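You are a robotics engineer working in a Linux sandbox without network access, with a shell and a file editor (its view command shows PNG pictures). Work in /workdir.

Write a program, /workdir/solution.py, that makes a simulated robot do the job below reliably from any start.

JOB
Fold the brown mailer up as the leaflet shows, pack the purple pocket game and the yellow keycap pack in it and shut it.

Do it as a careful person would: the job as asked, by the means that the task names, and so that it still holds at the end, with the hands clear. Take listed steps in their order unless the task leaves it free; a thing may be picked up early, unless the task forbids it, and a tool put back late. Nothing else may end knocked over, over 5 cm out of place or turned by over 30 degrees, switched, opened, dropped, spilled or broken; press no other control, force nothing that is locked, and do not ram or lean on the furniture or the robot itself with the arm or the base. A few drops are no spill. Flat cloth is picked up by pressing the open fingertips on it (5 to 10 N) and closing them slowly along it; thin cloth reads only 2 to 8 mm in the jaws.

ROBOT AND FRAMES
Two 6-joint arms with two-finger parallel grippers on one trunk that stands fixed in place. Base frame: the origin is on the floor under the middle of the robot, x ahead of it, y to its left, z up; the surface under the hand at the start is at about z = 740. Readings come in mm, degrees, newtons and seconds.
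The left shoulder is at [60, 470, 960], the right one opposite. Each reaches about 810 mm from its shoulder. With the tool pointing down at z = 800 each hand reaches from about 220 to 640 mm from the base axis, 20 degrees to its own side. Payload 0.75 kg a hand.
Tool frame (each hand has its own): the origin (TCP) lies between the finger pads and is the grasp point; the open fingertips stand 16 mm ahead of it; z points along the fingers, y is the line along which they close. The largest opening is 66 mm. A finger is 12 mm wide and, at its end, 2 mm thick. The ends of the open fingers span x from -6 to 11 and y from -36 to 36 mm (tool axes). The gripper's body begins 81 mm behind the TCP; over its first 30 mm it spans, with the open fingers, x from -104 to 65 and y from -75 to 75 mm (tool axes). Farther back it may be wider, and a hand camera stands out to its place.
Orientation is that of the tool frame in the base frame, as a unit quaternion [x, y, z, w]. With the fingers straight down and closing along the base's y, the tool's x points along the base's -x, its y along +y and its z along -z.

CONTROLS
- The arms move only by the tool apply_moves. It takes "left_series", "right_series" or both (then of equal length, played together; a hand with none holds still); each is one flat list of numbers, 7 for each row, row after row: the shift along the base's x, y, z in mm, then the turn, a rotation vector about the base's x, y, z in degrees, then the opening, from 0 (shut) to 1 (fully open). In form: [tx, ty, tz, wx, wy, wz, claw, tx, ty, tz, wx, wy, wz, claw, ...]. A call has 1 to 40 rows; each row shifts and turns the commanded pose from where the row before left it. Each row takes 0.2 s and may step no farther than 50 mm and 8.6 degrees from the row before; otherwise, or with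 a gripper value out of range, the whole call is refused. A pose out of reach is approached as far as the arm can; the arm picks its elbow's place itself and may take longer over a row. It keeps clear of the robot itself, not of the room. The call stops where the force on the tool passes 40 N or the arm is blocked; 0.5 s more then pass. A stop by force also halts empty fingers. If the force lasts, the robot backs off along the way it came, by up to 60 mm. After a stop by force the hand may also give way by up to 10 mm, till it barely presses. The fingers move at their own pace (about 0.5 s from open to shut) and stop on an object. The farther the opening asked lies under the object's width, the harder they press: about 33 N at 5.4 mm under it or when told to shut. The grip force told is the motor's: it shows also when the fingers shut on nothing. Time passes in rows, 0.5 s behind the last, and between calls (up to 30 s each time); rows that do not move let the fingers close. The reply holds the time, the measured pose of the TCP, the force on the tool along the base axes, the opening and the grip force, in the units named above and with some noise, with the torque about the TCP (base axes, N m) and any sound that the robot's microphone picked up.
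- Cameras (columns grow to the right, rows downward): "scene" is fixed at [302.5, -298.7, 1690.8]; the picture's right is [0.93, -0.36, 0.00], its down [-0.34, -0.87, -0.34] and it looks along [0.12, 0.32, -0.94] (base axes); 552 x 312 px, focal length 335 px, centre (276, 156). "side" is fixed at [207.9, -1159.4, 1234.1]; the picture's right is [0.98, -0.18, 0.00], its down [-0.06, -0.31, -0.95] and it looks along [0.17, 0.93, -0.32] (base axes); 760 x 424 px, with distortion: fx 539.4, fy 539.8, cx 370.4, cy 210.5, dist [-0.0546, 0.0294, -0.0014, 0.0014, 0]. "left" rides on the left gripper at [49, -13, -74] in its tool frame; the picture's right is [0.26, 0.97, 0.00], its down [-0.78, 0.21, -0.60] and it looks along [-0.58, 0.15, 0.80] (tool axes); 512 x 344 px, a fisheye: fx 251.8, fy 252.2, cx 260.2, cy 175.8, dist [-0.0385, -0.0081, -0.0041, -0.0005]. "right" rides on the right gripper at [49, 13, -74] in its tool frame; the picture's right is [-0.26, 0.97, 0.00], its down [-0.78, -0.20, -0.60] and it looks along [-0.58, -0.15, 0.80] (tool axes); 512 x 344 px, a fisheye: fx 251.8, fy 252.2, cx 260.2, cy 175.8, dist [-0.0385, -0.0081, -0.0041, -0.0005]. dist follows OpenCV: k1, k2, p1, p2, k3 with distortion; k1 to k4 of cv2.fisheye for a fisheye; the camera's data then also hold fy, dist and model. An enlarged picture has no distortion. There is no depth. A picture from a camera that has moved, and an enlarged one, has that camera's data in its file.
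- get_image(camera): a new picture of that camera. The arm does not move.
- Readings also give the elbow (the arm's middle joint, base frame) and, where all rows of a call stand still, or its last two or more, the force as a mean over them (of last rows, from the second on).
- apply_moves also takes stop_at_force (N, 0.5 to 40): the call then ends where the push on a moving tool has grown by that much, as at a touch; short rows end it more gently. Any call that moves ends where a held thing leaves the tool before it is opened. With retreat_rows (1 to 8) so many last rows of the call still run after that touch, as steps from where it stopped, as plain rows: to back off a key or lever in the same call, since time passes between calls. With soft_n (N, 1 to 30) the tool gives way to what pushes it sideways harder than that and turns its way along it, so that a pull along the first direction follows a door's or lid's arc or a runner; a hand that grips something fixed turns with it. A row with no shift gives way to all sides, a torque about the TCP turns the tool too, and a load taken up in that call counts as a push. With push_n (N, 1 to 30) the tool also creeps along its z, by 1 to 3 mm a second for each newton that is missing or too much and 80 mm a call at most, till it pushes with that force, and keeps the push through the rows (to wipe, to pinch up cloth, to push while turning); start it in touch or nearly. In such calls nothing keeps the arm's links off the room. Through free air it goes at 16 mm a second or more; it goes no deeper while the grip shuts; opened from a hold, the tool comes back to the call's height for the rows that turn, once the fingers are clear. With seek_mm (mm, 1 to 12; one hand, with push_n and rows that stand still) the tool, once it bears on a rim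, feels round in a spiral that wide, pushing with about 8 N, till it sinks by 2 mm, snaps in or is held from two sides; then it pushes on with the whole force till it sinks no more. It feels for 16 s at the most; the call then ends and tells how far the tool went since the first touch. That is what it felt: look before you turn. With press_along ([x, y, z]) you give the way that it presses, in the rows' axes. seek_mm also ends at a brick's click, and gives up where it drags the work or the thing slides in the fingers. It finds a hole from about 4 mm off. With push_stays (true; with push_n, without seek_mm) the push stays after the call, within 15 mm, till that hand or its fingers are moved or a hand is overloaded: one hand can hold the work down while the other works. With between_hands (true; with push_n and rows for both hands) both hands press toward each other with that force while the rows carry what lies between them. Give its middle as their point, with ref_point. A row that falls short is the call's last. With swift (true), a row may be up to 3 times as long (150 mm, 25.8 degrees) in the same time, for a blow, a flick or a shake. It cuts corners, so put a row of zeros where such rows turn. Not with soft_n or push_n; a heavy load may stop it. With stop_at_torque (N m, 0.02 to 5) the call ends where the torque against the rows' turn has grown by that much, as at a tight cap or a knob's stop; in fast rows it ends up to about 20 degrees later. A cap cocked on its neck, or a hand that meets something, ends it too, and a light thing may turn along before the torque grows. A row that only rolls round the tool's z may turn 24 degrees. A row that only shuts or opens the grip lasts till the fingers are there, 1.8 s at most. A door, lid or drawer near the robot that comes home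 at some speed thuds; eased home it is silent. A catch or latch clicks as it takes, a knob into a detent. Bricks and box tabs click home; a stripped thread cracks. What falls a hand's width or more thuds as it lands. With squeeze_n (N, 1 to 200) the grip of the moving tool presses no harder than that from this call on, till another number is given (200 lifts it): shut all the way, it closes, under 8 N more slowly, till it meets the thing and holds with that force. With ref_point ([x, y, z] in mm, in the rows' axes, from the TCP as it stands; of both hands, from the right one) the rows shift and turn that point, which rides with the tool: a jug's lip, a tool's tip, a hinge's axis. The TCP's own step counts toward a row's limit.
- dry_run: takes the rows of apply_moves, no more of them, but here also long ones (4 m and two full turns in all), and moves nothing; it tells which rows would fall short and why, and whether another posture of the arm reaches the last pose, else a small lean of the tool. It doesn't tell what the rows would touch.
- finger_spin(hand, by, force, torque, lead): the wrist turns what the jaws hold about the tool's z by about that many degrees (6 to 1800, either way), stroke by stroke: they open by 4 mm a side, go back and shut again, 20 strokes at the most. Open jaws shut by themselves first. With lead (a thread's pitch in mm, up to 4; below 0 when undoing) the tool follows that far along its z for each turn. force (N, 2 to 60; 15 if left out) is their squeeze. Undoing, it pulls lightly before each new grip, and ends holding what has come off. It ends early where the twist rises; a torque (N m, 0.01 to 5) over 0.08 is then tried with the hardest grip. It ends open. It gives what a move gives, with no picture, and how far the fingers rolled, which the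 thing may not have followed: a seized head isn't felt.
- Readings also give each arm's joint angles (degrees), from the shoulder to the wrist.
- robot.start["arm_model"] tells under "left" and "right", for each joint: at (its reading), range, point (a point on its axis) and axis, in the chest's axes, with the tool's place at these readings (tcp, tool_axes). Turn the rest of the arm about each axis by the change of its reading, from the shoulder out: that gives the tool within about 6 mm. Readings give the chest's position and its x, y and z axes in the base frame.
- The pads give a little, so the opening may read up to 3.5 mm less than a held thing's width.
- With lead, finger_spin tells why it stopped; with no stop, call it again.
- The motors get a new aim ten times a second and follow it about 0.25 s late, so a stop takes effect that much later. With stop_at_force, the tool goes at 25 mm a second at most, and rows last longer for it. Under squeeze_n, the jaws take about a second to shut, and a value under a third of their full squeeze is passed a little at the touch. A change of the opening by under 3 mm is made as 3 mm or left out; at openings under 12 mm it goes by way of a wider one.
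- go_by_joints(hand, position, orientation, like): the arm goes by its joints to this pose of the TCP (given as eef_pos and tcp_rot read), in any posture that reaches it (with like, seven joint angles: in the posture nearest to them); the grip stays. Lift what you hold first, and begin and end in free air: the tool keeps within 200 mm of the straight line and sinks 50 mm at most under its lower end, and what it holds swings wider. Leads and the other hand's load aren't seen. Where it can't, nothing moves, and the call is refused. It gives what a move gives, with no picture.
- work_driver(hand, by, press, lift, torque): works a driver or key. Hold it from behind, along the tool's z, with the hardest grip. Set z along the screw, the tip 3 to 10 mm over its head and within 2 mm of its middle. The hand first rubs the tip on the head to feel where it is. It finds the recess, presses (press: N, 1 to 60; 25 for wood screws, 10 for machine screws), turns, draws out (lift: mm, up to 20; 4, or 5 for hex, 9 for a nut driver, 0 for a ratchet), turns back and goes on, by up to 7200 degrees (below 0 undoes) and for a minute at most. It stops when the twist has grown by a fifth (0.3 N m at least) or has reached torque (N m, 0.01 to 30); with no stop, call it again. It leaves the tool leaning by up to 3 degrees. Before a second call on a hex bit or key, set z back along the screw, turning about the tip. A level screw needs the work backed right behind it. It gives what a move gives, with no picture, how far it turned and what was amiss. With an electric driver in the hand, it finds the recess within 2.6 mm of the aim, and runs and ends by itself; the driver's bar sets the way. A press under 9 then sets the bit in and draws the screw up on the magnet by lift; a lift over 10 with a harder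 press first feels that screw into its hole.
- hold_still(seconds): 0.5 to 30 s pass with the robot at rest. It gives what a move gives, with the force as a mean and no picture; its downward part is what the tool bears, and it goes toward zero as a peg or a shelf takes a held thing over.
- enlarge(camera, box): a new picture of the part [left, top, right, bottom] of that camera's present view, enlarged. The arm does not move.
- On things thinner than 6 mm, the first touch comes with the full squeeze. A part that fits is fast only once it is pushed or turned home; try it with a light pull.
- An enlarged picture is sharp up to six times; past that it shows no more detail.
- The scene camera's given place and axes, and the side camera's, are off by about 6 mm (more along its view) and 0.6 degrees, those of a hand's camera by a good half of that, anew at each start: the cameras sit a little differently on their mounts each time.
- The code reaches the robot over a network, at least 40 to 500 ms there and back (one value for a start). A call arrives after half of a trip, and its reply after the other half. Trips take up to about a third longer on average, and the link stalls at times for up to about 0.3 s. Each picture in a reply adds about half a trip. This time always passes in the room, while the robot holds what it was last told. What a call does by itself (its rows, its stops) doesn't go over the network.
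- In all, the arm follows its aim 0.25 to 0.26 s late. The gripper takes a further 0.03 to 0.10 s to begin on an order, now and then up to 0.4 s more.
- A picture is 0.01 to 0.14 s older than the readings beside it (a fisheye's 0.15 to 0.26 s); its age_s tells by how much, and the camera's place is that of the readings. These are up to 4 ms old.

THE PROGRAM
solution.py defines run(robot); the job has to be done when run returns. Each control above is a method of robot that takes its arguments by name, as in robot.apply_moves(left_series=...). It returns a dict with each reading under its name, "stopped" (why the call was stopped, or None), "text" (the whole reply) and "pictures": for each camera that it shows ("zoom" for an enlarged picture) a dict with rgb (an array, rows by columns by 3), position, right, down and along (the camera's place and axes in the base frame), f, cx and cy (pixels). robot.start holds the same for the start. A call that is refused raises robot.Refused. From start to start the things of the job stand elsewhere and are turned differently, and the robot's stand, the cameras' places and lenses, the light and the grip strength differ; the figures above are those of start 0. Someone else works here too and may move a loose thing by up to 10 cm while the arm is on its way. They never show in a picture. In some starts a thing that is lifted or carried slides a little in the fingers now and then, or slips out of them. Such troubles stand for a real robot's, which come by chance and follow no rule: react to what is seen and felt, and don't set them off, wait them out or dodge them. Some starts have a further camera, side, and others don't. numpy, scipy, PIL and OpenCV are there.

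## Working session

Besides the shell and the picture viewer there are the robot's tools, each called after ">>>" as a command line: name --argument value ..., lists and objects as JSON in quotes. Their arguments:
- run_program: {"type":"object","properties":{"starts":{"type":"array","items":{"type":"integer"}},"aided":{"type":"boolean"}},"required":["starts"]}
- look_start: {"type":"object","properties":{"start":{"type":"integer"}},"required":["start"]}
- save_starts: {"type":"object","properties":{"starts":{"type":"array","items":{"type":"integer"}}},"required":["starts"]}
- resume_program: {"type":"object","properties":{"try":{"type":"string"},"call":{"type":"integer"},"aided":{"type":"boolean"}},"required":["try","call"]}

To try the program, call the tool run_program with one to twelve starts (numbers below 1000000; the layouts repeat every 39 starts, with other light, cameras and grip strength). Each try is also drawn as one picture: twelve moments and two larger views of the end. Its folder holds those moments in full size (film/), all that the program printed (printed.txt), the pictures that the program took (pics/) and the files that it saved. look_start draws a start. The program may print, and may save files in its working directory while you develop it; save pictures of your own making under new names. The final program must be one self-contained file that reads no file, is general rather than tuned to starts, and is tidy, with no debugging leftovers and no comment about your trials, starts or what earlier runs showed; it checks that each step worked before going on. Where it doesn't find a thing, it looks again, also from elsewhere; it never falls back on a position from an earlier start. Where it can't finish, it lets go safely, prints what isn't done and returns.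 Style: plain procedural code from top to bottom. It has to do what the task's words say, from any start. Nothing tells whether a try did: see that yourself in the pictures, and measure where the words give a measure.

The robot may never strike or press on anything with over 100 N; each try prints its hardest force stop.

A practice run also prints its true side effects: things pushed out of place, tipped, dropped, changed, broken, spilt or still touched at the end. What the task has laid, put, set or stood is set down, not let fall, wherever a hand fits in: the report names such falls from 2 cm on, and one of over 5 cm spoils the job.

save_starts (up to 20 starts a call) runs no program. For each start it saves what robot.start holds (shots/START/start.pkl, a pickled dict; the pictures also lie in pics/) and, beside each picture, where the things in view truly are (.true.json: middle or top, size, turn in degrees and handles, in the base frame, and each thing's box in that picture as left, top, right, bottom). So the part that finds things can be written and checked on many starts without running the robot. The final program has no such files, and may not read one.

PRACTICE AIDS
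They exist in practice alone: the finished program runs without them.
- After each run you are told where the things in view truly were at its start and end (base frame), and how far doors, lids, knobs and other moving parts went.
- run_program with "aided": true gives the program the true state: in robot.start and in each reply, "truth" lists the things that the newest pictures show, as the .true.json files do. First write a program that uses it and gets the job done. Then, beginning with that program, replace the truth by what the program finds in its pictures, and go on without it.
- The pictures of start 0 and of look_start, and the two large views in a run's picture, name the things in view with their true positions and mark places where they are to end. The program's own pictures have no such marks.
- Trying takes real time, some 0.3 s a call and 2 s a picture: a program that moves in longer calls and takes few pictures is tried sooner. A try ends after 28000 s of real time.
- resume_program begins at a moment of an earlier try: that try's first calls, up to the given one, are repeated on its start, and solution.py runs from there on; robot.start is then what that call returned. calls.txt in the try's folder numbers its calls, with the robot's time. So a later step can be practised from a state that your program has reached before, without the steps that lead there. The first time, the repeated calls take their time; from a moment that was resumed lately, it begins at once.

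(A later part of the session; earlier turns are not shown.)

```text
truly, parts that move: brown mailer right inner wall turns from 90 (shut) to 0 (open) degrees: 0 at the start, 0 to 104.4 on the way, 85.1 at the end; brown mailer right wall top turns from 90 (shut) to 0 (open) degrees: 0 at the start, -0.5 to 98.8 on the way, 94.2 at the end; brown mailer left inner wall turns from 90 (shut) to 0 (open) degrees: 0 at the start, 0 to 105.1 on the way, 85.8 at the end; brown mailer right outer wall turns from 90 (shut) to 0 (open) degrees: -0 at the start, -0.3 to 90.5 on the way, 89.5 at the end; brown mailer right back ear turns from 90 (shut) to 0 (open) degrees: 0 at the start, -39.8 to 160.8 on the way, 89.5 at the end; brown mailer left wall top turns from 90 (shut) to 0 (open) degrees: 0 at the start, -0.6 to 99 on the way, 93.5 at the end; brown mailer left outer wall turns from 90 (shut) to 0 (open) degrees: -0 at the start, -0.4 to 90.5 on the way, 89.5 at the end; brown mailer right front ear turns from 90 (shut) to 0 (open) degrees: -0 at the start, -30.8 to 161.9 on the way, 89.5 at the end

start 234047: the program ran to its end; ended at 1121 s after 404 calls; force stops 0; side effects: none; picture: runs/101_start234047/film.png
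truly, at the start (base frame, mm): brown mailer middle [257.0, 27.0, 741.0], turned -71.0 degrees; purple pocket game middle [358.0, 352.0, 748.0], turned -123.0 degrees; brown mailer inside top [260.0, 28.0, 743.0], turned -71.0 degrees; yellow keycap pack middle [350.0, -292.0, 748.0], turned -36.0 degrees; brown mailer left back ear middle [298.0, 150.0, 741.0], turned to 0.0 degrees (shut 90.0, open 0.0); brown mailer left lid wing middle [378.0, 168.0, 741.0], turned to 0.0 degrees (shut 90.0, open 0.0); brown mailer back wall middle [333.0, 54.0, 741.0], turned to -0.0 degrees (shut 90.0, open 0.0); brown mailer lid middle [408.0, 80.0, 741.0], turned to -0.0 degrees (shut 90.0, open 0.0); brown mailer left outer wall middle [220.0, 133.0, 741.0], turned to -0.0 degrees (shut 90.0, open 0.0); brown mailer left wall top middle [209.0, 163.0, 741.0], turned to 0.0 degrees (shut 90.0, open 0.0); brown mailer left inner wall middle [199.0, 193.0, 741.0], turned to 0.0 degrees (shut 90.0, open 0.0); brown mailer tuck flap middle [480.0, 105.0, 741.0], turned to -0.0 degrees (shut 90.0, open 0.0); brown mailer right outer wall middle [294.0, -79.0, 741.0], turned to -0.0 degrees (shut 90.0, open 0.0); brown mailer right wall top middle [304.0, -109.0, 741.0], turned to 0.0 degrees (shut 90.0, open 0.0); brown mailer right front ear middle [215.0, -96.0, 741.0], turned to -0.0 degrees (shut 90.0, open 0.0); brown mailer right inner wall middle [314.0, -138.0, 741.0], turned to 0.0 degrees (shut 90.0, open 0.0)
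truly, at the end (base frame, mm): brown mailer middle [369.0, -10.0, 741.0], turned -90.0 degrees; purple pocket game middle [371.0, -8.0, 751.0], turned -90.0 degrees; brown mailer inside top [373.0, -10.0, 743.0], turned -90.0 degrees; yellow keycap pack middle [373.0, -12.0, 768.0], turned -90.0 degrees; brown mailer right wall top middle [369.0, -90.0, 798.0], turned to 94.1 degrees (shut 90.0, open 0.0); brown mailer left wall top middle [368.0, 71.0, 798.0], turned to 93.6 degrees (shut 90.0, open 0.0); brown mailer right outer wall middle [369.0, -93.0, 770.0], turned to 89.5 degrees (shut 90.0, open 0.0); brown mailer right front ear middle [339.0, -90.0, 769.0], turned to 89.4 degrees (shut 90.0, open 0.0); brown mailer right lid wing middle [370.0, -82.0, 775.0], turned to 89.1 degrees (shut 90.0, open 0.0); brown mailer right inner wall middle [369.0, -86.0, 770.0], turned to 85.1 degrees (shut 90.0, open 0.0); brown mailer left outer wall middle [368.0, 74.0, 770.0], turned to 89.5 degrees (shut 90.0, open 0.0); brown mailer right back ear middle [398.0, -90.0, 768.0], turned to 89.5 degrees (shut 90.0, open 0.0); brown mailer left front ear middle [338.0, 70.0, 769.0], turned to 89.4 degrees (shut 90.0, open 0.0); brown mailer left inner wall middle [368.0, 67.0, 770.0], turned to 85.7 degrees (shut 90.0, open 0.0); brown mailer left lid wing middle [369.0, 62.0, 775.0], turned to 92.2 degrees (shut 90.0, open 0.0); brown mailer left back ear middle [397.0, 71.0, 768.0], turned to 89.5 degrees (shut 90.0, open 0.0)
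truly, parts that move: brown mailer left back ear turns from 90 (shut) to 0 (open) degrees: 0 at the start, -38.6 to 160.9 on the way, 89.5 at the end; brown mailer left lid wing turns from 90 (shut) to 0 (open) degrees: 0 at the start, -6.1 to 157.3 on the way, 92.2 at the end; brown mailer back wall turns from 90 (shut) to 0 (open) degrees: -0 at the start, -0.1 to 151.5 on the way, 91.1 at the end; brown mailer lid turns from 90 (shut) to 0 (open) degrees: -0 at the start, -2.4 to 91.5 on the way, 91.5 at the end; brown mailer left outer wall turns from 90 (shut) to 0 (open) degrees: -0 at the start, -0.2 to 90.5 on the way, 89.5 at the end; brown mailer left wall top turns from 90 (shut) to 0 (open) degrees: 0 at the start, -0.6 to 98.9 on the way, 93.6 at the end; brown mailer left inner wall turns from 90 (shut) to 0 (open) degrees: 0 at the start, 0 to 109.3 on the way, 85.7 at the end; brown mailer tuck flap turns from 90 (shut) to 0 (open) degrees: -0 at the start, -0.3 to 121.8 on the way, 88.1 at the end

start 354912: the program ran to its end; ended at 961 s after 411 calls; force stops 0; side effects: none; picture: runs/101_start354912/film.png
truly, at the start (base frame, mm): brown mailer middle [384.0, -27.0, 741.0], turned -56.0 degrees; purple pocket game middle [378.0, 184.0, 748.0], turned -2.0 degrees; brown mailer inside top [387.0, -24.0, 743.0], turned -56.0 degrees; yellow keycap pack middle [386.0, -367.0, 748.0], turned -178.0 degrees; brown mailer left outer wall middle [321.0, 67.0, 741.0], turned to -0.0 degrees (shut 90.0, open 0.0); brown mailer left wall top middle [304.0, 93.0, 741.0], turned to 0.0 degrees (shut 90.0, open 0.0); brown mailer left back ear middle [393.0, 103.0, 741.0], turned to 0.0 degrees (shut 90.0, open 0.0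); brown mailer left inner wall middle [286.0, 119.0, 741.0], turned to 0.0 degrees (shut 90.0, open 0.0); brown mailer left front ear middle [260.0, 15.0, 741.0], turned to -0.0 degrees (shut 90.0, open 0.0); brown mailer back wall middle [451.0, 19.0, 741.0], turned to -0.0 degrees (shut 90.0, open 0.0); brown mailer left lid wing middle [466.0, 140.0, 741.0], turned to 0.0 degrees (shut 90.0, open 0.0); brown mailer right front ear middle [375.0, -156.0, 741.0], turned to -0.0 degrees (shut 90.0, open 0.0); brown mailer front wall middle [317.0, -71.0, 741.0], turned to 0.0 degrees (shut 90.0, open 0.0); brown mailer lid middle [517.0, 63.0, 741.0], turned to -0.0 degrees (shut 90.0, open 0.0); brown mailer right wall top middle [464.0, -146.0, 741.0], turned to 0.0 degrees (shut 90.0, open 0.0); brown mailer right outer wall middle [446.0, -120.0, 741.0], turned to -0.0 degrees (shut 90.0, open 0.0)
truly, at the end (base frame, mm): brown mailer middle [387.0, 0.0, 741.0], turned -92.0 degrees; purple pocket game middle [391.0, -2.0, 751.0], turned 88.0 degrees; brown mailer inside top [391.0, 0.0, 743.0], turned -92.0 degrees; yellow keycap pack middle [391.0, -2.0, 768.0], turned 87.0 degrees; brown mailer right wall top middle [383.0, -80.0, 798.0], turned to 94.4 degrees (shut 90.0, open 0.0); brown mailer left wall top middle [390.0, 80.0, 798.0], turned to 93.9 degrees (shut 90.0, open 0.0); brown mailer left front ear middle [360.0, 81.0, 769.0], turned to 89.4 degrees (shut 90.0, open 0.0); brown mailer right front ear middle [353.0, -79.0, 769.0], turned to 89.4 degrees (shut 90.0, open 0.0); brown mailer right outer wall middle [383.0, -84.0, 770.0], turned to 89.5 degrees (shut 90.0, open 0.0); brown mailer left outer wall middle [390.0, 83.0, 770.0], turned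 to 89.5 degrees (shut 90.0, open 0.0); brown mailer right inner wall middle [383.0, -76.0, 770.0], turned to 84.9 degrees (shut 90.0, open 0.0); brown mailer right lid wing middle [384.0, -72.0, 775.0], turned to 91.2 degrees (shut 90.0, open 0.0); brown mailer left inner wall middle [390.0, 76.0, 770.0], turned to 85.4 degrees (shut 90.0, open 0.0); brown mailer left lid wing middle [390.0, 70.0, 776.0], turned to 93.8 degrees (shut 90.0, open 0.0); brown mailer right back ear middle [412.0, -81.0, 768.0], turned to 89.5 degrees (shut 90.0, open 0.0); brown mailer left back ear middle [419.0, 79.0, 768.0], turned to 89.5 degrees (shut 90.0, open 0.0)
truly, parts that move: brown mailer left outer wall turns from 90 (shut) to 0 (open) degrees: -0 at the start, -0.3 to 90.6 on the way, 89.5 at the end; brown mailer left wall top turns from 90 (shut) to 0 (open) degrees: 0 at the start, -0.2 to 98.7 on the way, 93.9 at the end; brown mailer left back ear turns from 90 (shut) to 0 (open) degrees: 0 at the start, -39.9 to 160.7 on the way, 89.5 at the end; brown mailer left inner wall turns from 90 (shut) to 0 (open) degrees: 0 at the start, 0 to 109.3 on the way, 85.4 at the end; brown mailer left front ear turns from 90 (shut) to 0 (open) degrees: -0 at the start, -28.8 to 162.1 on the way, 89.4 at the end; brown mailer back wall turns from 90 (shut) to 0 (open) degrees: -0 at the start, -0.1 to 151.9 on the way, 91.1 at the end; brown mailer left lid wing turns from 90 (shut) to 0 (open) degrees: 0 at the start, 0 to 160.9 on the way, 93.8 at the end; brown mailer right front ear turns from 90 (shut) to 0 (open) degrees: -0 at the start, -28.8 to 158.6 on the way, 89.4 at the end

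start 441145: the program ran to its end; ended at 1003 s after 400 calls; force stops 0; side effects: none; picture: runs/101_start441145/film.png
truly, at the start (base frame, mm): brown mailer middle [310.0, 150.0, 741.0], turned -96.0 degrees; purple pocket game middle [392.0, 378.0, 748.0], turned 49.0 degrees; brown mailer inside top [314.0, 150.0, 743.0], turned -96.0 degrees; yellow keycap pack middle [377.0, -197.0, 748.0], turned -127.0 degrees; brown mailer right wall top middle [296.0, 7.0, 741.0], turned to 0.0 degrees (shut 90.0, open 0.0); brown mailer right inner wall middle [293.0, -24.0, 741.0], turned to 0.0 degrees (shut 90.0, open 0.0); brown mailer right outer wall middle [299.0, 39.0, 741.0], turned to -0.0 degrees (shut 90.0, open 0.0); brown mailer right front ear middle [221.0, 55.0, 741.0], turned to -0.0 degrees (shut 90.0, open 0.0); brown mailer right back ear middle [379.0, 40.0, 741.0], turned to 0.0 degrees (shut 90.0, open 0.0); brown mailer left outer wall middle [321.0, 261.0, 741.0], turned to -0.0 degrees (shut 90.0, open 0.0); brown mailer left wall top middle [324.0, 293.0, 741.0], turned to 0.0 degrees (shut 90.0, open 0.0); brown mailer left inner wall middle [327.0, 324.0, 741.0], turned to 0.0 degrees (shut 90.0, open 0.0); brown mailer left back ear middle [399.0, 245.0, 741.0], turned to 0.0 degrees (shut 90.0, open 0.0); brown mailer left front ear middle [241.0, 260.0, 741.0], turned to -0.0 degrees (shut 90.0, open 0.0); brown mailer front wall middle [230.0, 158.0, 741.0], turned to 0.0 degrees (shut 90.0, open 0.0); brown mailer back wall middle [391.0, 142.0, 741.0], turned to -0.0 degrees (shut 90.0, open 0.0)
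truly, at the end (base frame, mm): brown mailer middle [395.0, 3.0, 741.0], turned -88.0 degrees; purple pocket game middle [399.0, 4.0, 751.0], turned 93.0 degrees; brown mailer inside top [399.0, 3.0, 743.0], turned -88.0 degrees; yellow keycap pack middle [400.0, 3.0, 768.0], turned 92.0 degrees; brown mailer left wall top middle [392.0, 83.0, 798.0], turned to 93.7 degrees (shut 90.0, open 0.0); brown mailer right wall top middle [398.0, -77.0, 798.0], turned to 93.9 degrees (shut 90.0, open 0.0); brown mailer left front ear middle [362.0, 82.0, 769.0], turned to 89.4 degrees (shut 90.0, open 0.0); brown mailer right front ear middle [368.0, -78.0, 769.0], turned to 89.4 degrees (shut 90.0, open 0.0); brown mailer left outer wall middle [392.0, 86.0, 770.0], turned to 89.5 degrees (shut 90.0, open 0.0); brown mailer right outer wall middle [398.0, -81.0, 770.0], turned to 89.5 degrees (shut 90.0, open 0.0); brown mailer left inner wall middle [392.0, 79.0, 770.0], turned to 85.5 degrees (shut 90.0, open 0.0); brown mailer left lid wing middle [393.0, 74.0, 775.0], turned to 91.2 degrees (shut 90.0, open 0.0); brown mailer right inner wall middle [398.0, -73.0, 770.0], turned to 85.4 degrees (shut 90.0, open 0.0); brown mailer right lid wing middle [399.0, -68.0, 775.0], turned to 93.4 degrees (shut 90.0, open 0.0); brown mailer left back ear middle [421.0, 84.0, 768.0], turned to 89.5 degrees (shut 90.0, open 0.0); brown mailer right back ear middle [427.0, -76.0, 768.0], turned to 89.5 degrees (shut 90.0, open 0.0)
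truly, parts that move: brown mailer right wall top turns from 90 (shut) to 0 (open) degrees: 0 at the start, -0.4 to 98.1 on the way, 93.9 at the end; brown mailer right inner wall turns from 90 (shut) to 0 (open) degrees: 0 at the start, 0 to 108.8 on the way, 85.4 at the end; brown mailer right outer wall turns from 90 (shut) to 0 (open) degrees: -0 at the start, -0.3 to 90.5 on the way, 89.5 at the end; brown mailer right front ear turns from 90 (shut) to 0 (open) degrees: -0 at the start, -31.3 to 159 on the way, 89.4 at the end; brown mailer right back ear turns from 90 (shut) to 0 (open) degrees: 0 at the start, -35 to 161.4 on the way, 89.5 at the end; brown mailer left outer wall turns from 90 (shut) to 0 (open) degrees: -0 at the start, -0.2 to 90.5 on the way, 89.5 at the end; brown mailer left wall top turns from 90 (shut) to 0 (open) degrees: 0 at the start, -0.1 to 98.8 on the way, 93.7 at the end; brown mailer left inner wall turns from 90 (shut) to 0 (open) degrees: 0 at the start, 0 to 109.1 on the way, 85.5 at the end

start 537323: the program ran to its end; ended at 984 s after 427 calls; force stops 0; side effects: none; picture: runs/101_start537323/film.png
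truly, at the start (base frame, mm): brown mailer middle [316.0, -14.0, 741.0], turned -88.0 degrees; purple pocket game middle [437.0, 232.0, 748.0], turned 35.0 degrees; brown mailer inside top [320.0, -14.0, 743.0], turned -88.0 degrees; yellow keycap pack middle [402.0, -379.0, 748.0], turned -41.0 degrees; brown mailer right inner wall middle [321.0, -189.0, 741.0], turned to 0.0 degrees (shut 90.0, open 0.0); brown mailer right wall top middle [320.0, -158.0, 741.0], turned to 0.0 degrees (shut 90.0, open 0.0); brown mailer right outer wall middle [319.0, -126.0, 741.0], turned to -0.0 degrees (shut 90.0, open 0.0); brown mailer right back ear middle [399.0, -115.0, 741.0], turned to 0.0 degrees (shut 90.0, open 0.0); brown mailer right lid wing middle [480.0, -102.0, 741.0], turned to 0.0 degrees (shut 90.0, open 0.0); brown mailer right front ear middle [239.0, -119.0, 741.0], turned to -0.0 degrees (shut 90.0, open 0.0); brown mailer back wall middle [397.0, -12.0, 741.0], turned to -0.0 degrees (shut 90.0, open 0.0); brown mailer lid middle [476.0, -9.0, 741.0], turned to -0.0 degrees (shut 90.0, open 0.0); brown mailer front wall middle [235.0, -17.0, 741.0], turned to 0.0 degrees (shut 90.0, open 0.0); brown mailer left outer wall middle [313.0, 98.0, 741.0], turned to -0.0 degrees (shut 90.0, open 0.0); brown mailer left front ear middle [233.0, 86.0, 741.0], turned to -0.0 degrees (shut 90.0, open 0.0); brown mailer left wall top middle [312.0, 130.0, 741.0], turned to 0.0 degrees (shut 90.0, open 0.0)
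truly, at the end (base frame, mm): brown mailer middle [391.0, -6.0, 741.0], turned -94.0 degrees; purple pocket game middle [395.0, -7.0, 751.0], turned 86.0 degrees; brown mailer inside top [395.0, -6.0, 743.0], turned -94.0 degrees; yellow keycap pack middle [396.0, -6.0, 768.0], turned 86.0 degrees; brown mailer right wall top middle [386.0, -86.0, 798.0], turned to 94.1 degrees (shut 90.0, open 0.0); brown mailer left wall top middle [396.0, 74.0, 798.0], turned to 94.0 degrees (shut 90.0, open 0.0); brown mailer right outer wall middle [386.0, -89.0, 770.0], turned to 89.5 degrees (shut 90.0, open 0.0); brown mailer right front ear middle [356.0, -84.0, 769.0], turned to 89.5 degrees (shut 90.0, open 0.0); brown mailer left front ear middle [366.0, 76.0, 769.0], turned to 89.4 degrees (shut 90.0, open 0.0); brown mailer right inner wall middle [386.0, -82.0, 770.0], turned to 85.1 degrees (shut 90.0, open 0.0); brown mailer right lid wing middle [387.0, -77.0, 775.0], turned to 91.9 degrees (shut 90.0, open 0.0); brown mailer left outer wall middle [396.0, 78.0, 770.0], turned to 89.5 degrees (shut 90.0, open 0.0); brown mailer right back ear middle [415.0, -87.0, 768.0], turned to 89.5 degrees (shut 90.0, open 0.0); brown mailer left inner wall middle [395.0, 71.0, 770.0], turned to 85.3 degrees (shut 90.0, open 0.0); brown mailer left lid wing middle [396.0, 65.0, 775.0], turned to 92.8 degrees (shut 90.0, open 0.0); brown mailer left back ear middle [425.0, 73.0, 768.0], turned to 89.5 degrees (shut 90.0, open 0.0)
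truly, parts that move: brown mailer right inner wall turns from 90 (shut) to 0 (open) degrees: 0 at the start, 0 to 109.5 on the way, 85.1 at the end; brown mailer right wall top turns from 90 (shut) to 0 (open) degrees: 0 at the start, -0.4 to 98.7 on the way, 94.1 at the end; brown mailer right outer wall turns from 90 (shut) to 0 (open) degrees: -0 at the start, -0.2 to 90.5 on the way, 89.5 at the end; brown mailer right back ear turns from 90 (shut) to 0 (open) degrees: 0 at the start, -39.2 to 161.5 on the way, 89.5 at the end; brown mailer right lid wing turns from 90 (shut) to 0 (open) degrees: 0 at the start, -5 to 161.8 on the way, 91.9 at the end; brown mailer right front ear turns from 90 (shut) to 0 (open) degrees: -0 at the start, -30.2 to 160.9 on the way, 89.5 at the end; brown mailer back wall turns from 90 (shut) to 0 (open) degrees: -0 at the start, -0.1 to 151.7 on the way, 91.1 at the end; brown mailer lid turns from 90 (shut) to 0 (open) degrees: -0 at the start, -2.3 to 91.5 on the way, 91.5 at the end

start 645200: the program ran to its end; ended at 947 s after 406 calls; force stops 0; side effects: none; picture: runs/101_start645200/film.png
truly, at the start (base frame, mm): brown mailer middle [250.0, 110.0, 741.0], turned -67.0 degrees; purple pocket game middle [312.0, 340.0, 748.0], turned -73.0 degrees; brown mailer inside top [254.0, 112.0, 743.0], turned -67.0 degrees; yellow keycap pack middle [324.0, -281.0, 748.0], turned 144.0 degrees; brown mailer right inner wall middle [318.0, -51.0, 741.0], turned to 0.0 degrees (shut 90.0, open 0.0); brown mailer right wall top middle [306.0, -22.0, 741.0], turned to 0.0 degrees (shut 90.0, open 0.0); brown mailer right outer wall middle [294.0, 7.0, 741.0], turned to -0.0 degrees (shut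 90.0, open 0.0); brown mailer right back ear middle [363.0, 46.0, 741.0], turned to 0.0 degrees (shut 90.0, open 0.0); brown mailer right front ear middle [217.0, -16.0, 741.0], turned to -0.0 degrees (shut 90.0, open 0.0); brown mailer right lid wing middle [434.0, 87.0, 741.0], turned to 0.0 degrees (shut 90.0, open 0.0); brown mailer back wall middle [325.0, 142.0, 741.0], turned to -0.0 degrees (shut 90.0, open 0.0); brown mailer front wall middle [176.0, 79.0, 741.0], turned to 0.0 degrees (shut 90.0, open 0.0); brown mailer lid middle [398.0, 172.0, 741.0], turned to -0.0 degrees (shut 90.0, open 0.0); brown mailer left lid wing middle [362.0, 258.0, 741.0], turned to 0.0 degrees (shut 90.0, open 0.0); brown mailer left back ear middle [283.0, 236.0, 741.0], turned to 0.0 degrees (shut 90.0, open 0.0); mailer leaflet middle [643.0, 70.0, 873.0], turned -90.0 degrees
truly, at the end (base frame, mm): brown mailer middle [388.0, -1.0, 741.0], turned -86.0 degrees; purple pocket game middle [392.0, 0.0, 751.0], turned -86.0 degrees; brown mailer inside top [392.0, -1.0, 743.0], turned -86.0 degrees; yellow keycap pack middle [393.0, 0.0, 768.0], turned 94.0 degrees; brown mailer left wall top middle [382.0, 79.0, 798.0], turned to 94.1 degrees (shut 90.0, open 0.0); brown mailer right wall top middle [394.0, -81.0, 798.0], turned to 93.5 degrees (shut 90.0, open 0.0); brown mailer right front ear middle [364.0, -83.0, 769.0], turned to 89.4 degrees (shut 90.0, open 0.0); brown mailer left outer wall middle [382.0, 82.0, 770.0], turned to 89.5 degrees (shut 90.0, open 0.0); brown mailer left front ear middle [353.0, 77.0, 769.0], turned to 89.4 degrees (shut 90.0, open 0.0); brown mailer right outer wall middle [394.0, -84.0, 770.0], turned to 89.5 degrees (shut 90.0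, open 0.0); brown mailer left inner wall middle [383.0, 75.0, 770.0], turned to 85.2 degrees (shut 90.0, open 0.0); brown mailer right inner wall middle [394.0, -77.0, 770.0], turned to 85.8 degrees (shut 90.0, open 0.0); brown mailer left lid wing middle [384.0, 70.0, 776.0], turned to 93.3 degrees (shut 90.0, open 0.0); brown mailer right lid wing middle [394.0, -72.0, 775.0], turned to 92.5 degrees (shut 90.0, open 0.0); brown mailer left back ear middle [411.0, 81.0, 768.0], turned to 89.5 degrees (shut 90.0, open 0.0); brown mailer right back ear middle [423.0, -79.0, 768.0], turned to 89.5 degrees (shut 90.0, open 0.0)
truly, parts that move: brown mailer right inner wall turns from 90 (shut) to 0 (open) degrees: 0 at the start, 0 to 100.2 on the way, 85.8 at the end; brown mailer right wall top turns from 90 (shut) to 0 (open) degrees: 0 at the start, 0 to 98.6 on the way, 93.5 at the end; brown mailer right outer wall turns from 90 (shut) to 0 (open) degrees: -0 at the start, -0.2 to 90.6 on the way, 89.5 at the end; brown mailer right back ear turns from 90 (shut) to 0 (open) degrees: 0 at the start, -36.3 to 160.7 on the way, 89.5 at the end; brown mailer right front ear turns from 90 (shut) to 0 (open) degrees: -0 at the start, -27.8 to 162.2 on the way, 89.4 at the end; brown mailer right lid wing turns from 90 (shut) to 0 (open) degrees: 0 at the start, 0 to 158.7 on the way, 92.5 at the end; brown mailer back wall turns from 90 (shut) to 0 (open) degrees: -0 at the start, -0.1 to 150.9 on the way, 91.1 at the end; brown mailer front wall turns from 90 (shut) to 0 (open) degrees: 0 at the start, 0 to 148.6 on the way, 89.3 at the end

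start 741066: the program ran to its end; ended at 1206 s after 446 calls; force stops 0; side effects: none; picture: runs/101_start741066/film.png
truly, at the start (base frame, mm): brown mailer middle [232.0, -96.0, 741.0], turned -76.0 degrees; purple pocket game middle [262.0, 258.0, 748.0], turned -12.0 degrees; brown mailer inside top [236.0, -95.0, 743.0], turned -76.0 degrees; yellow keycap pack middle [331.0, -368.0, 748.0], turned -13.0 degrees; brown mailer left lid wing middle [366.0, 33.0, 741.0], turned to 0.0 degrees (shut 90.0, open 0.0); brown mailer left back ear middle [285.0, 23.0, 741.0], turned to 0.0 degrees (shut 90.0, open 0.0); brown mailer lid middle [388.0, -57.0, 741.0], turned to -0.0 degrees (shut 90.0, open 0.0); brown mailer back wall middle [311.0, -77.0, 741.0], turned to -0.0 degrees (shut 90.0, open 0.0); brown mailer tuck flap middle [461.0, -39.0, 741.0], turned to -0.0 degrees (shut 90.0, open 0.0); brown mailer left outer wall middle [205.0, 12.0, 741.0], turned to -0.0 degrees (shut 90.0, open 0.0); brown mailer left wall top middle [197.0, 43.0, 741.0], turned to 0.0 degrees (shut 90.0, open 0.0); brown mailer left inner wall middle [190.0, 73.0, 741.0], turned to 0.0 degrees (shut 90.0, open 0.0); brown mailer right lid wing middle [411.0, -147.0, 741.0], turned to 0.0 degrees (shut 90.0, open 0.0); brown mailer right back ear middle [335.0, -177.0, 741.0], turned to 0.0 degrees (shut 90.0, open 0.0); brown mailer right inner wall middle [275.0, -266.0, 741.0], turned to 0.0 degrees (shut 90.0, open 0.0); brown mailer right wall top middle [268.0, -236.0, 741.0], turned to 0.0 degrees (shut 90.0, open 0.0)
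truly, at the end (base frame, mm): brown mailer middle [365.0, -3.0, 741.0], turned -88.0 degrees; purple pocket game middle [369.0, -2.0, 751.0], turned 92.0 degrees; brown mailer inside top [369.0, -3.0, 743.0], turned -88.0 degrees; yellow keycap pack middle [370.0, -2.0, 768.0], turned -89.0 degrees; brown mailer right wall top middle [368.0, -83.0, 798.0], turned to 94.6 degrees (shut 90.0, open 0.0); brown mailer left wall top middle [363.0, 77.0, 798.0], turned to 94.0 degrees (shut 90.0, open 0.0); brown mailer right outer wall middle [368.0, -86.0, 770.0], turned to 89.5 degrees (shut 90.0, open 0.0); brown mailer right front ear middle [338.0, -84.0, 769.0], turned to 89.5 degrees (shut 90.0, open 0.0); brown mailer left outer wall middle [363.0, 81.0, 770.0], turned to 89.5 degrees (shut 90.0, open 0.0); brown mailer right inner wall middle [367.0, -79.0, 770.0], turned to 84.6 degrees (shut 90.0, open 0.0); brown mailer right lid wing middle [368.0, -74.0, 776.0], turned to 92.6 degrees (shut 90.0, open 0.0); brown mailer left inner wall middle [363.0, 74.0, 770.0], turned to 85.2 degrees (shut 90.0, open 0.0); brown mailer left lid wing middle [364.0, 68.0, 776.0], turned to 92.7 degrees (shut 90.0, open 0.0); brown mailer right back ear middle [397.0, -82.0, 768.0], turned to 89.5 degrees (shut 90.0, open 0.0); brown mailer left back ear middle [392.0, 78.0, 768.0], turned to 89.5 degrees (shut 90.0, open 0.0); brown mailer lid middle [366.0, -3.0, 796.0], turned to 91.4 degrees (shut 90.0, open 0.0)
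truly, parts that move: brown mailer left lid wing turns from 90 (shut) to 0 (open) degrees: 0 at the start, -6 to 158.3 on the way, 92.7 at the end; brown mailer left back ear turns from 90 (shut) to 0 (open) degrees: 0 at the start, -37.7 to 160.8 on the way, 89.5 at the end; brown mailer lid turns from 90 (shut) to 0 (open) degrees: -0 at the start, -1.6 to 91.4 on the way, 91.4 at the end; brown mailer back wall turns from 90 (shut) to 0 (open) degrees: -0 at the start, -0.1 to 151.2 on the way, 91 at the end; brown mailer tuck flap turns from 90 (shut) to 0 (open) degrees: -0 at the start, -0 to 119.2 on the way, 88.1 at the end; brown mailer left outer wall turns from 90 (shut) to 0 (open) degrees: -0 at the start, -0.2 to 90.5 on the way, 89.5 at the end; brown mailer left wall top turns from 90 (shut) to 0 (open) degrees: 0 at the start, -0.6 to 98.9 on the way, 94 at the end; brown mailer left inner wall turns from 90 (shut) to 0 (open) degrees: 0 at the start, 0 to 108.7 on the way, 85.2 at the end

start 827300: the program ran to its end; ended at 1034 s after 427 calls; force stops 0; side effects: none; picture: runs/101_start827300/film.png
truly, at the start (base frame, mm): brown mailer middle [293.0, 28.0, 741.0], turned -121.0 degrees; purple pocket game middle [380.0, 317.0, 748.0], turned 132.0 degrees; brown mailer inside top [296.0, 26.0, 743.0], turned -121.0 degrees; yellow keycap pack middle [365.0, -301.0, 748.0], turned 146.0 degrees; brown mailer left front ear middle [277.0, 157.0, 741.0], turned to -0.0 degrees (shut 90.0, open 0.0); brown mailer left outer wall middle [350.0, 124.0, 741.0], turned to -0.0 degrees (shut 90.0, open 0.0); brown mailer left wall top middle [367.0, 152.0, 741.0], turned to 0.0 degrees (shut 90.0, open 0.0); brown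 mailer right outer wall middle [236.0, -68.0, 741.0], turned to -0.0 degrees (shut 90.0, open 0.0); brown mailer left inner wall middle [383.0, 179.0, 741.0], turned to 0.0 degrees (shut 90.0, open 0.0); brown mailer right back ear middle [309.0, -101.0, 741.0], turned to 0.0 degrees (shut 90.0, open 0.0); brown mailer right wall top middle [219.0, -95.0, 741.0], turned to 0.0 degrees (shut 90.0, open 0.0); brown mailer right inner wall middle [203.0, -122.0, 741.0], turned to 0.0 degrees (shut 90.0, open 0.0); brown mailer back wall middle [363.0, -13.0, 741.0], turned to -0.0 degrees (shut 90.0, open 0.0); brown mailer front wall middle [224.0, 70.0, 741.0], turned to 0.0 degrees (shut 90.0, open 0.0); brown mailer right front ear middle [172.0, -19.0, 741.0], turned to -0.0 degrees (shut 90.0, open 0.0); brown mailer left back ear middle [414.0, 76.0, 741.0], turned to 0.0 degrees (shut 90.0, open 0.0)
truly, at the end (base frame, mm): brown mailer middle [397.0, -3.0, 741.0], turned -86.0 degrees; purple pocket game middle [404.0, 0.0, 751.0], turned -86.0 degrees; brown mailer inside top [401.0, -3.0, 743.0], turned -86.0 degrees; yellow keycap pack middle [402.0, -2.0, 768.0], turned 94.0 degrees; brown mailer right wall top middle [403.0, -83.0, 798.0], turned to 93.6 degrees (shut 90.0, open 0.0); brown mailer left wall top middle [390.0, 77.0, 798.0], turned to 94.0 degrees (shut 90.0, open 0.0); brown mailer right front ear middle [373.0, -85.0, 769.0], turned to 89.4 degrees (shut 90.0, open 0.0); brown mailer right outer wall middle [403.0, -86.0, 770.0], turned to 89.5 degrees (shut 90.0, open 0.0); brown mailer left front ear middle [361.0, 75.0, 769.0], turned to 89.4 degrees (shut 90.0, open 0.0); brown mailer left outer wall middle [390.0, 80.0, 770.0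], turned to 89.5 degrees (shut 90.0, open 0.0); brown mailer right inner wall middle [403.0, -79.0, 770.0], turned to 85.7 degrees (shut 90.0, open 0.0); brown mailer right lid wing middle [403.0, -74.0, 775.0], turned to 91.9 degrees (shut 90.0, open 0.0); brown mailer left inner wall middle [391.0, 73.0, 770.0], turned to 85.3 degrees (shut 90.0, open 0.0); brown mailer left lid wing middle [392.0, 69.0, 775.0], turned to 90.5 degrees (shut 90.0, open 0.0); brown mailer left back ear middle [419.0, 79.0, 768.0], turned to 89.5 degrees (shut 90.0, open 0.0); brown mailer right back ear middle [432.0, -81.0, 768.0], turned to 89.5 degrees (shut 90.0, open 0.0)
truly, parts that move: brown mailer left front ear turns from 90 (shut) to 0 (open) degrees: -0 at the start, -28.9 to 159.9 on the way, 89.4 at the end; brown mailer left outer wall turns from 90 (shut) to 0 (open) degrees: -0 at the start, -0.2 to 90.5 on the way, 89.5 at the end; brown mailer left wall top turns from 90 (shut) to 0 (open) degrees: 0 at the start, -0.3 to 98.9 on the way, 94 at the end; brown mailer right outer wall turns from 90 (shut) to 0 (open) degrees: -0 at the start, -0.3 to 90.5 on the way, 89.5 at the end; brown mailer left inner wall turns from 90 (shut) to 0 (open) degrees: 0 at the start, 0 to 101.3 on the way, 85.3 at the end; brown mailer right back ear turns from 90 (shut) to 0 (open) degrees: 0 at the start, -37.7 to 158.2 on the way, 89.5 at the end; brown mailer right wall top turns from 90 (shut) to 0 (open) degrees: 0 at the start, -0.3 to 98.4 on the way, 93.6 at the end; brown mailer right inner wall turns from 90 (shut) to 0 (open) degrees: 0 at the start, 0 to 109.3 on the way, 85.7 at the end

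start 974996: the program ran to its end; ended at 1082 s after 414 calls; force stops 0; side effects: none; picture: runs/101_start974996/film.png
truly, at the start (base frame, mm): brown mailer middle [303.0, -77.0, 741.0], turned -122.0 degrees; purple pocket game middle [334.0, 294.0, 748.0], turned -14.0 degrees; brown mailer inside top [306.0, -79.0, 743.0], turned -122.0 degrees; yellow keycap pack middle [351.0, -332.0, 748.0], turned 47.0 degrees; brown mailer right lid wing middle [391.0, -241.0, 741.0], turned to 0.0 degrees (shut 90.0, open 0.0); brown mailer right back ear middle [316.0, -206.0, 741.0], turned to 0.0 degrees (shut 90.0, open 0.0); brown mailer lid middle [439.0, -162.0, 741.0], turned to -0.0 degrees (shut 90.0, open 0.0); brown mailer back wall middle [372.0, -120.0, 741.0], turned to -0.0 degrees (shut 90.0, open 0.0); brown mailer right outer wall middle [244.0, -172.0, 741.0], turned to -0.0 degrees (shut 90.0, open 0.0); brown mailer right wall top middle [227.0, -199.0, 741.0], turned to 0.0 degrees (shut 90.0, open 0.0); brown mailer right inner wall middle [211.0, -226.0, 741.0], turned to 0.0 degrees (shut 90.0, open 0.0); brown mailer tuck flap middle [504.0, -201.0, 741.0], turned to -0.0 degrees (shut 90.0, open 0.0); brown mailer left front ear middle [290.0, 52.0, 741.0], turned to -0.0 degrees (shut 90.0, open 0.0); brown mailer right front ear middle [181.0, -122.0, 741.0], turned to -0.0 degrees (shut 90.0, open 0.0); brown mailer left lid wing middle [489.0, -83.0, 741.0], turned to 0.0 degrees (shut 90.0, open 0.0); brown mailer left outer wall middle [362.0, 18.0, 741.0], turned to -0.0 degrees (shut 90.0, open 0.0)
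truly, at the end (base frame, mm): brown mailer middle [388.0, -1.0, 741.0], turned -93.0 degrees; purple pocket game middle [393.0, 0.0, 751.0], turned 87.0 degrees; brown mailer inside top [391.0, -1.0, 743.0], turned -93.0 degrees; yellow keycap pack middle [393.0, -2.0, 768.0], turned -93.0 degrees; brown mailer right wall top middle [383.0, -81.0, 798.0], turned to 94.0 degrees (shut 90.0, open 0.0); brown mailer left wall top middle [392.0, 79.0, 798.0], turned to 93.3 degrees (shut 90.0, open 0.0); brown mailer right outer wall middle [383.0, -84.0, 770.0], turned to 89.5 degrees (shut 90.0, open 0.0); brown mailer left front ear middle [362.0, 81.0, 769.0], turned to 89.5 degrees (shut 90.0, open 0.0); brown mailer right front ear middle [353.0, -79.0, 769.0], turned to 89.4 degrees (shut 90.0, open 0.0); brown mailer left outer wall middle [392.0, 83.0, 770.0], turned to 89.5 degrees (shut 90.0, open 0.0); brown mailer right inner wall middle [383.0, -77.0, 770.0], turned to 85.2 degrees (shut 90.0, open 0.0); brown mailer right lid wing middle [384.0, -72.0, 775.0], turned to 92.9 degrees (shut 90.0, open 0.0); brown mailer left inner wall middle [392.0, 75.0, 770.0], turned to 86.0 degrees (shut 90.0, open 0.0); brown mailer left lid wing middle [393.0, 71.0, 775.0], turned to 91.0 degrees (shut 90.0, open 0.0); brown mailer right back ear middle [412.0, -83.0, 768.0], turned to 89.5 degrees (shut 90.0, open 0.0); brown mailer left back ear middle [421.0, 77.0, 768.0], turned to 89.5 degrees (shut 90.0, open 0.0)
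truly, parts that move: brown mailer right lid wing turns from 90 (shut) to 0 (open) degrees: 0 at the start, 0 to 158.6 on the way, 92.9 at the end; brown mailer right back ear turns from 90 (shut) to 0 (open) degrees: 0 at the start, -37.7 to 159.9 on the way, 89.5 at the end; brown mailer lid turns from 90 (shut) to 0 (open) degrees: -0 at the start, -2.2 to 91.5 on the way, 91.5 at the end; brown mailer back wall turns from 90 (shut) to 0 (open) degrees: -0 at the start, -0.1 to 151.2 on the way, 91.1 at the end; brown mailer right outer wall turns from 90 (shut) to 0 (open) degrees: -0 at the start, -2.2 to 90.5 on the way, 89.5 at the end; brown mailer right wall top turns from 90 (shut) to 0 (open) degrees: 0 at the start, -0.6 to 99 on the way, 94 at the end; brown mailer right inner wall turns from 90 (shut) to 0 (open) degrees: 0 at the start, 0 to 108.9 on the way, 85.2 at the end; brown mailer tuck flap turns from 90 (shut) to 0 (open) degrees: -0 at the start, -0 to 120.4 on the way, 88.1 at the end
```

```bash
cd /workdir; cmp solution.py runs/101_start974996/solution.py && echo same; cat runs/101_*/printed.txt | wc -c; grep -n -i -E "truth|debug|# DEV|open\(|pickle" solution.py; grep -n "#" solution.py; python3 - <<'EOF'
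import glob,cv2,numpy as np
ims=[]
for d in sorted(glob.glob('runs/101_*')):
    f=sorted(glob.glob(d+'/film/*'))
    im=cv2.imread(d+'/film.png')[409:590,960:1280]; im=cv2.resize(im,(480,272),interpolation=cv2.INTER_CUBIC)
    cv2.putText(im,d.split('start')[1],(380,20),0,.6,(0,255,255),2); ims.append(im)
ims.append(ims[0]*0)
cv2.imwrite('dev/m.png',np.vstack([np.hstack(ims[i:i+3]) for i in range(0,12,3)]))
EOF
```

```text
same
0
21:# ---------------------------------------------------------------- geometry (mm and degrees)
91:# ---------------------------------------------------------------- shapes of the things
92:# Mailer frame: u runs from the front wall to the lid, v to the left, z up from the table.
169:# ---------------------------------------------------------------- pictures
172:CELL = 4.0      # mm per pixel of a top view
271:# ---------------------------------------------------------------- finding things
394:# ---------------------------------------------------------------- the arms
395:# A hand's pose is that of its fingertips. A "chain" is an arm as the robot takes it to be, an "arm" is as calibrated.
398:FRICTION = np.array([0.17, 1.0, 0.38, 0.17, 0.2, 0.21])     # degrees by which a joint trails its aim
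399:STIFFNESS = np.array([43, 265, 227, 78, 37, 10.4])          # N m per radian
403:BODY = np.array([(x, side * y, -back) for side in (-1, 1)           # corners of the hand's body, from the fingertips
658:# ---------------------------------------------------------------- calibration
659:# A sight is a camera's pose as measured from the flat blank. Many sights give the joints' offsets,
660:# the cameras' errors on their mounts and the blank's place.
665:LYING = np.array([30, 30, 0.3, 0.1, 0.1, 10])       # how a thing on the table may lie off its expected pose
666:IN_JAWS = np.array([6, 1, 3, 1, 5, 1.0])            # and a pack between the fingers
786:# ---------------------------------------------------------------- looking
903:# ---------------------------------------------------------------- moves in the mailer frame
905:# Ways to pin the mailer with two fingertips: (u, v, z), lean, opening, push inward and down, height of hovering.
911:WEDGE = np.array([(x * (6 + 0.31 * back) + 1, y * (1.5 + 0.43 * back), -back)      # points on the shut fingers
1103:# ---------------------------------------------------------------- raising a flat panel
1141:# ---------------------------------------------------------------- the back and front walls
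1178:OVERBEND = [(146, 8), (152, 14), (156, 19), (159, 23)]      # angle aimed at and force that set a wall upright
1223:# ---------------------------------------------------------------- ears and wings
1260:# ---------------------------------------------------------------- the double side walls
1262:# Angles of the outer wall, its top and the inner wall, then the opening and the hand's tilt.
1265:# The same angles, then how far along the inner wall the finger bears, and the hand's tilt.
1357:# ---------------------------------------------------------------- the lid
1382:# Angles of the lid and the flap, the fingertips' ways from the crease, the rear one's clearance, and the hand's tilt.
1430:# ---------------------------------------------------------------- the packs
1597:# ---------------------------------------------------------------- the job
```

View /workdir/dev/m.png

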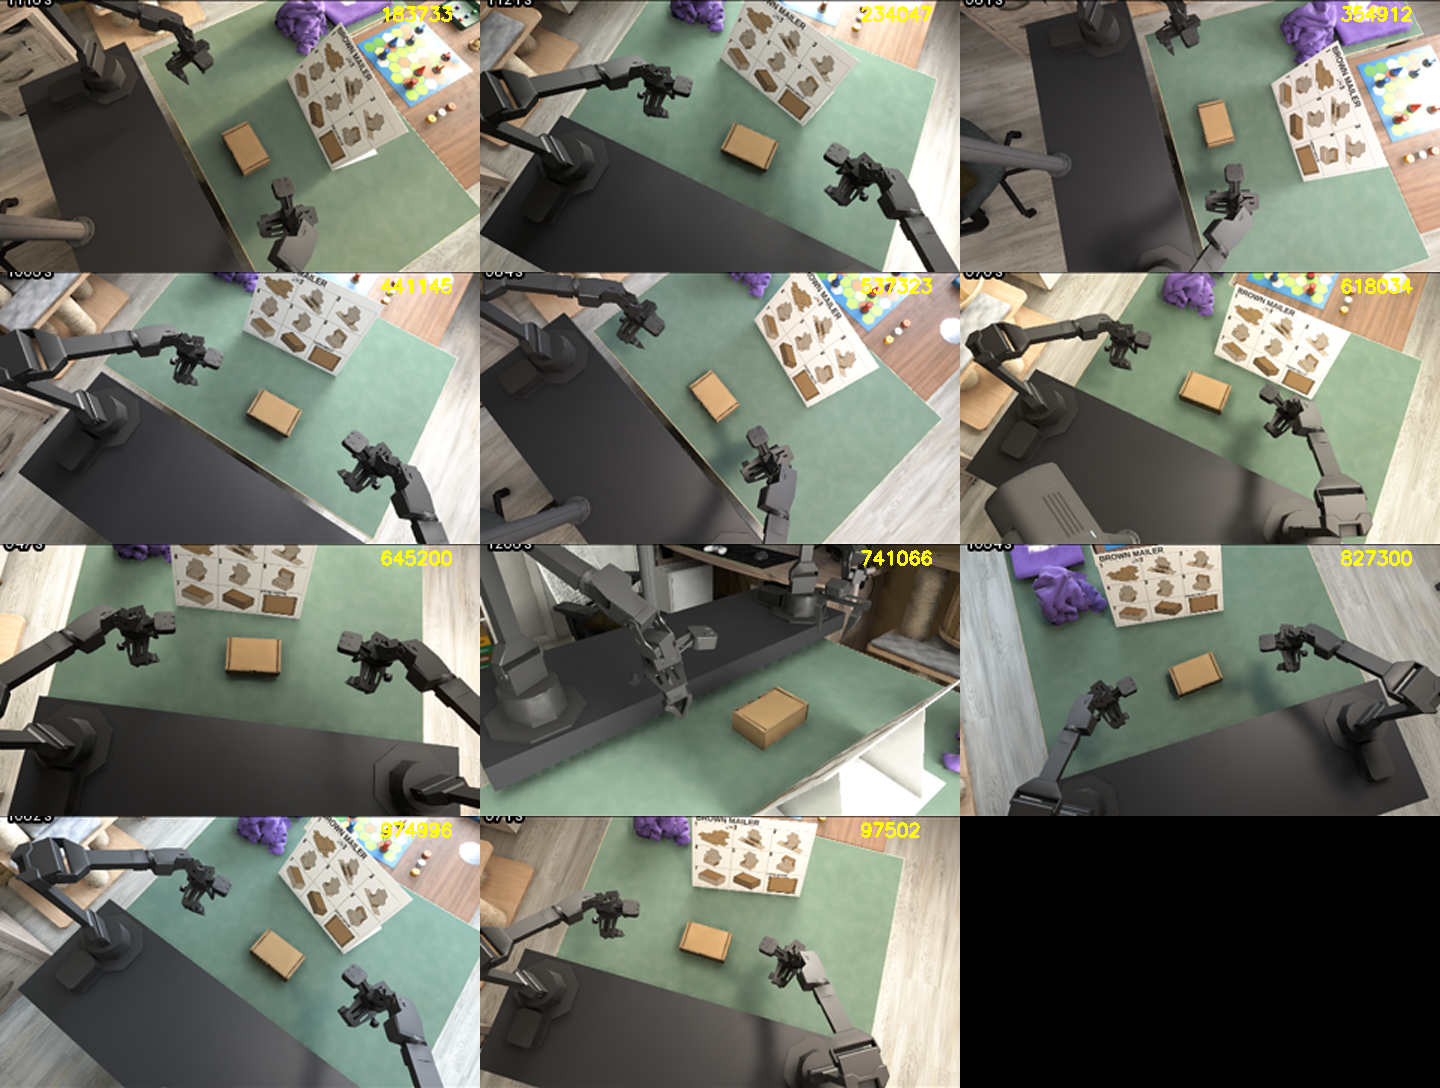

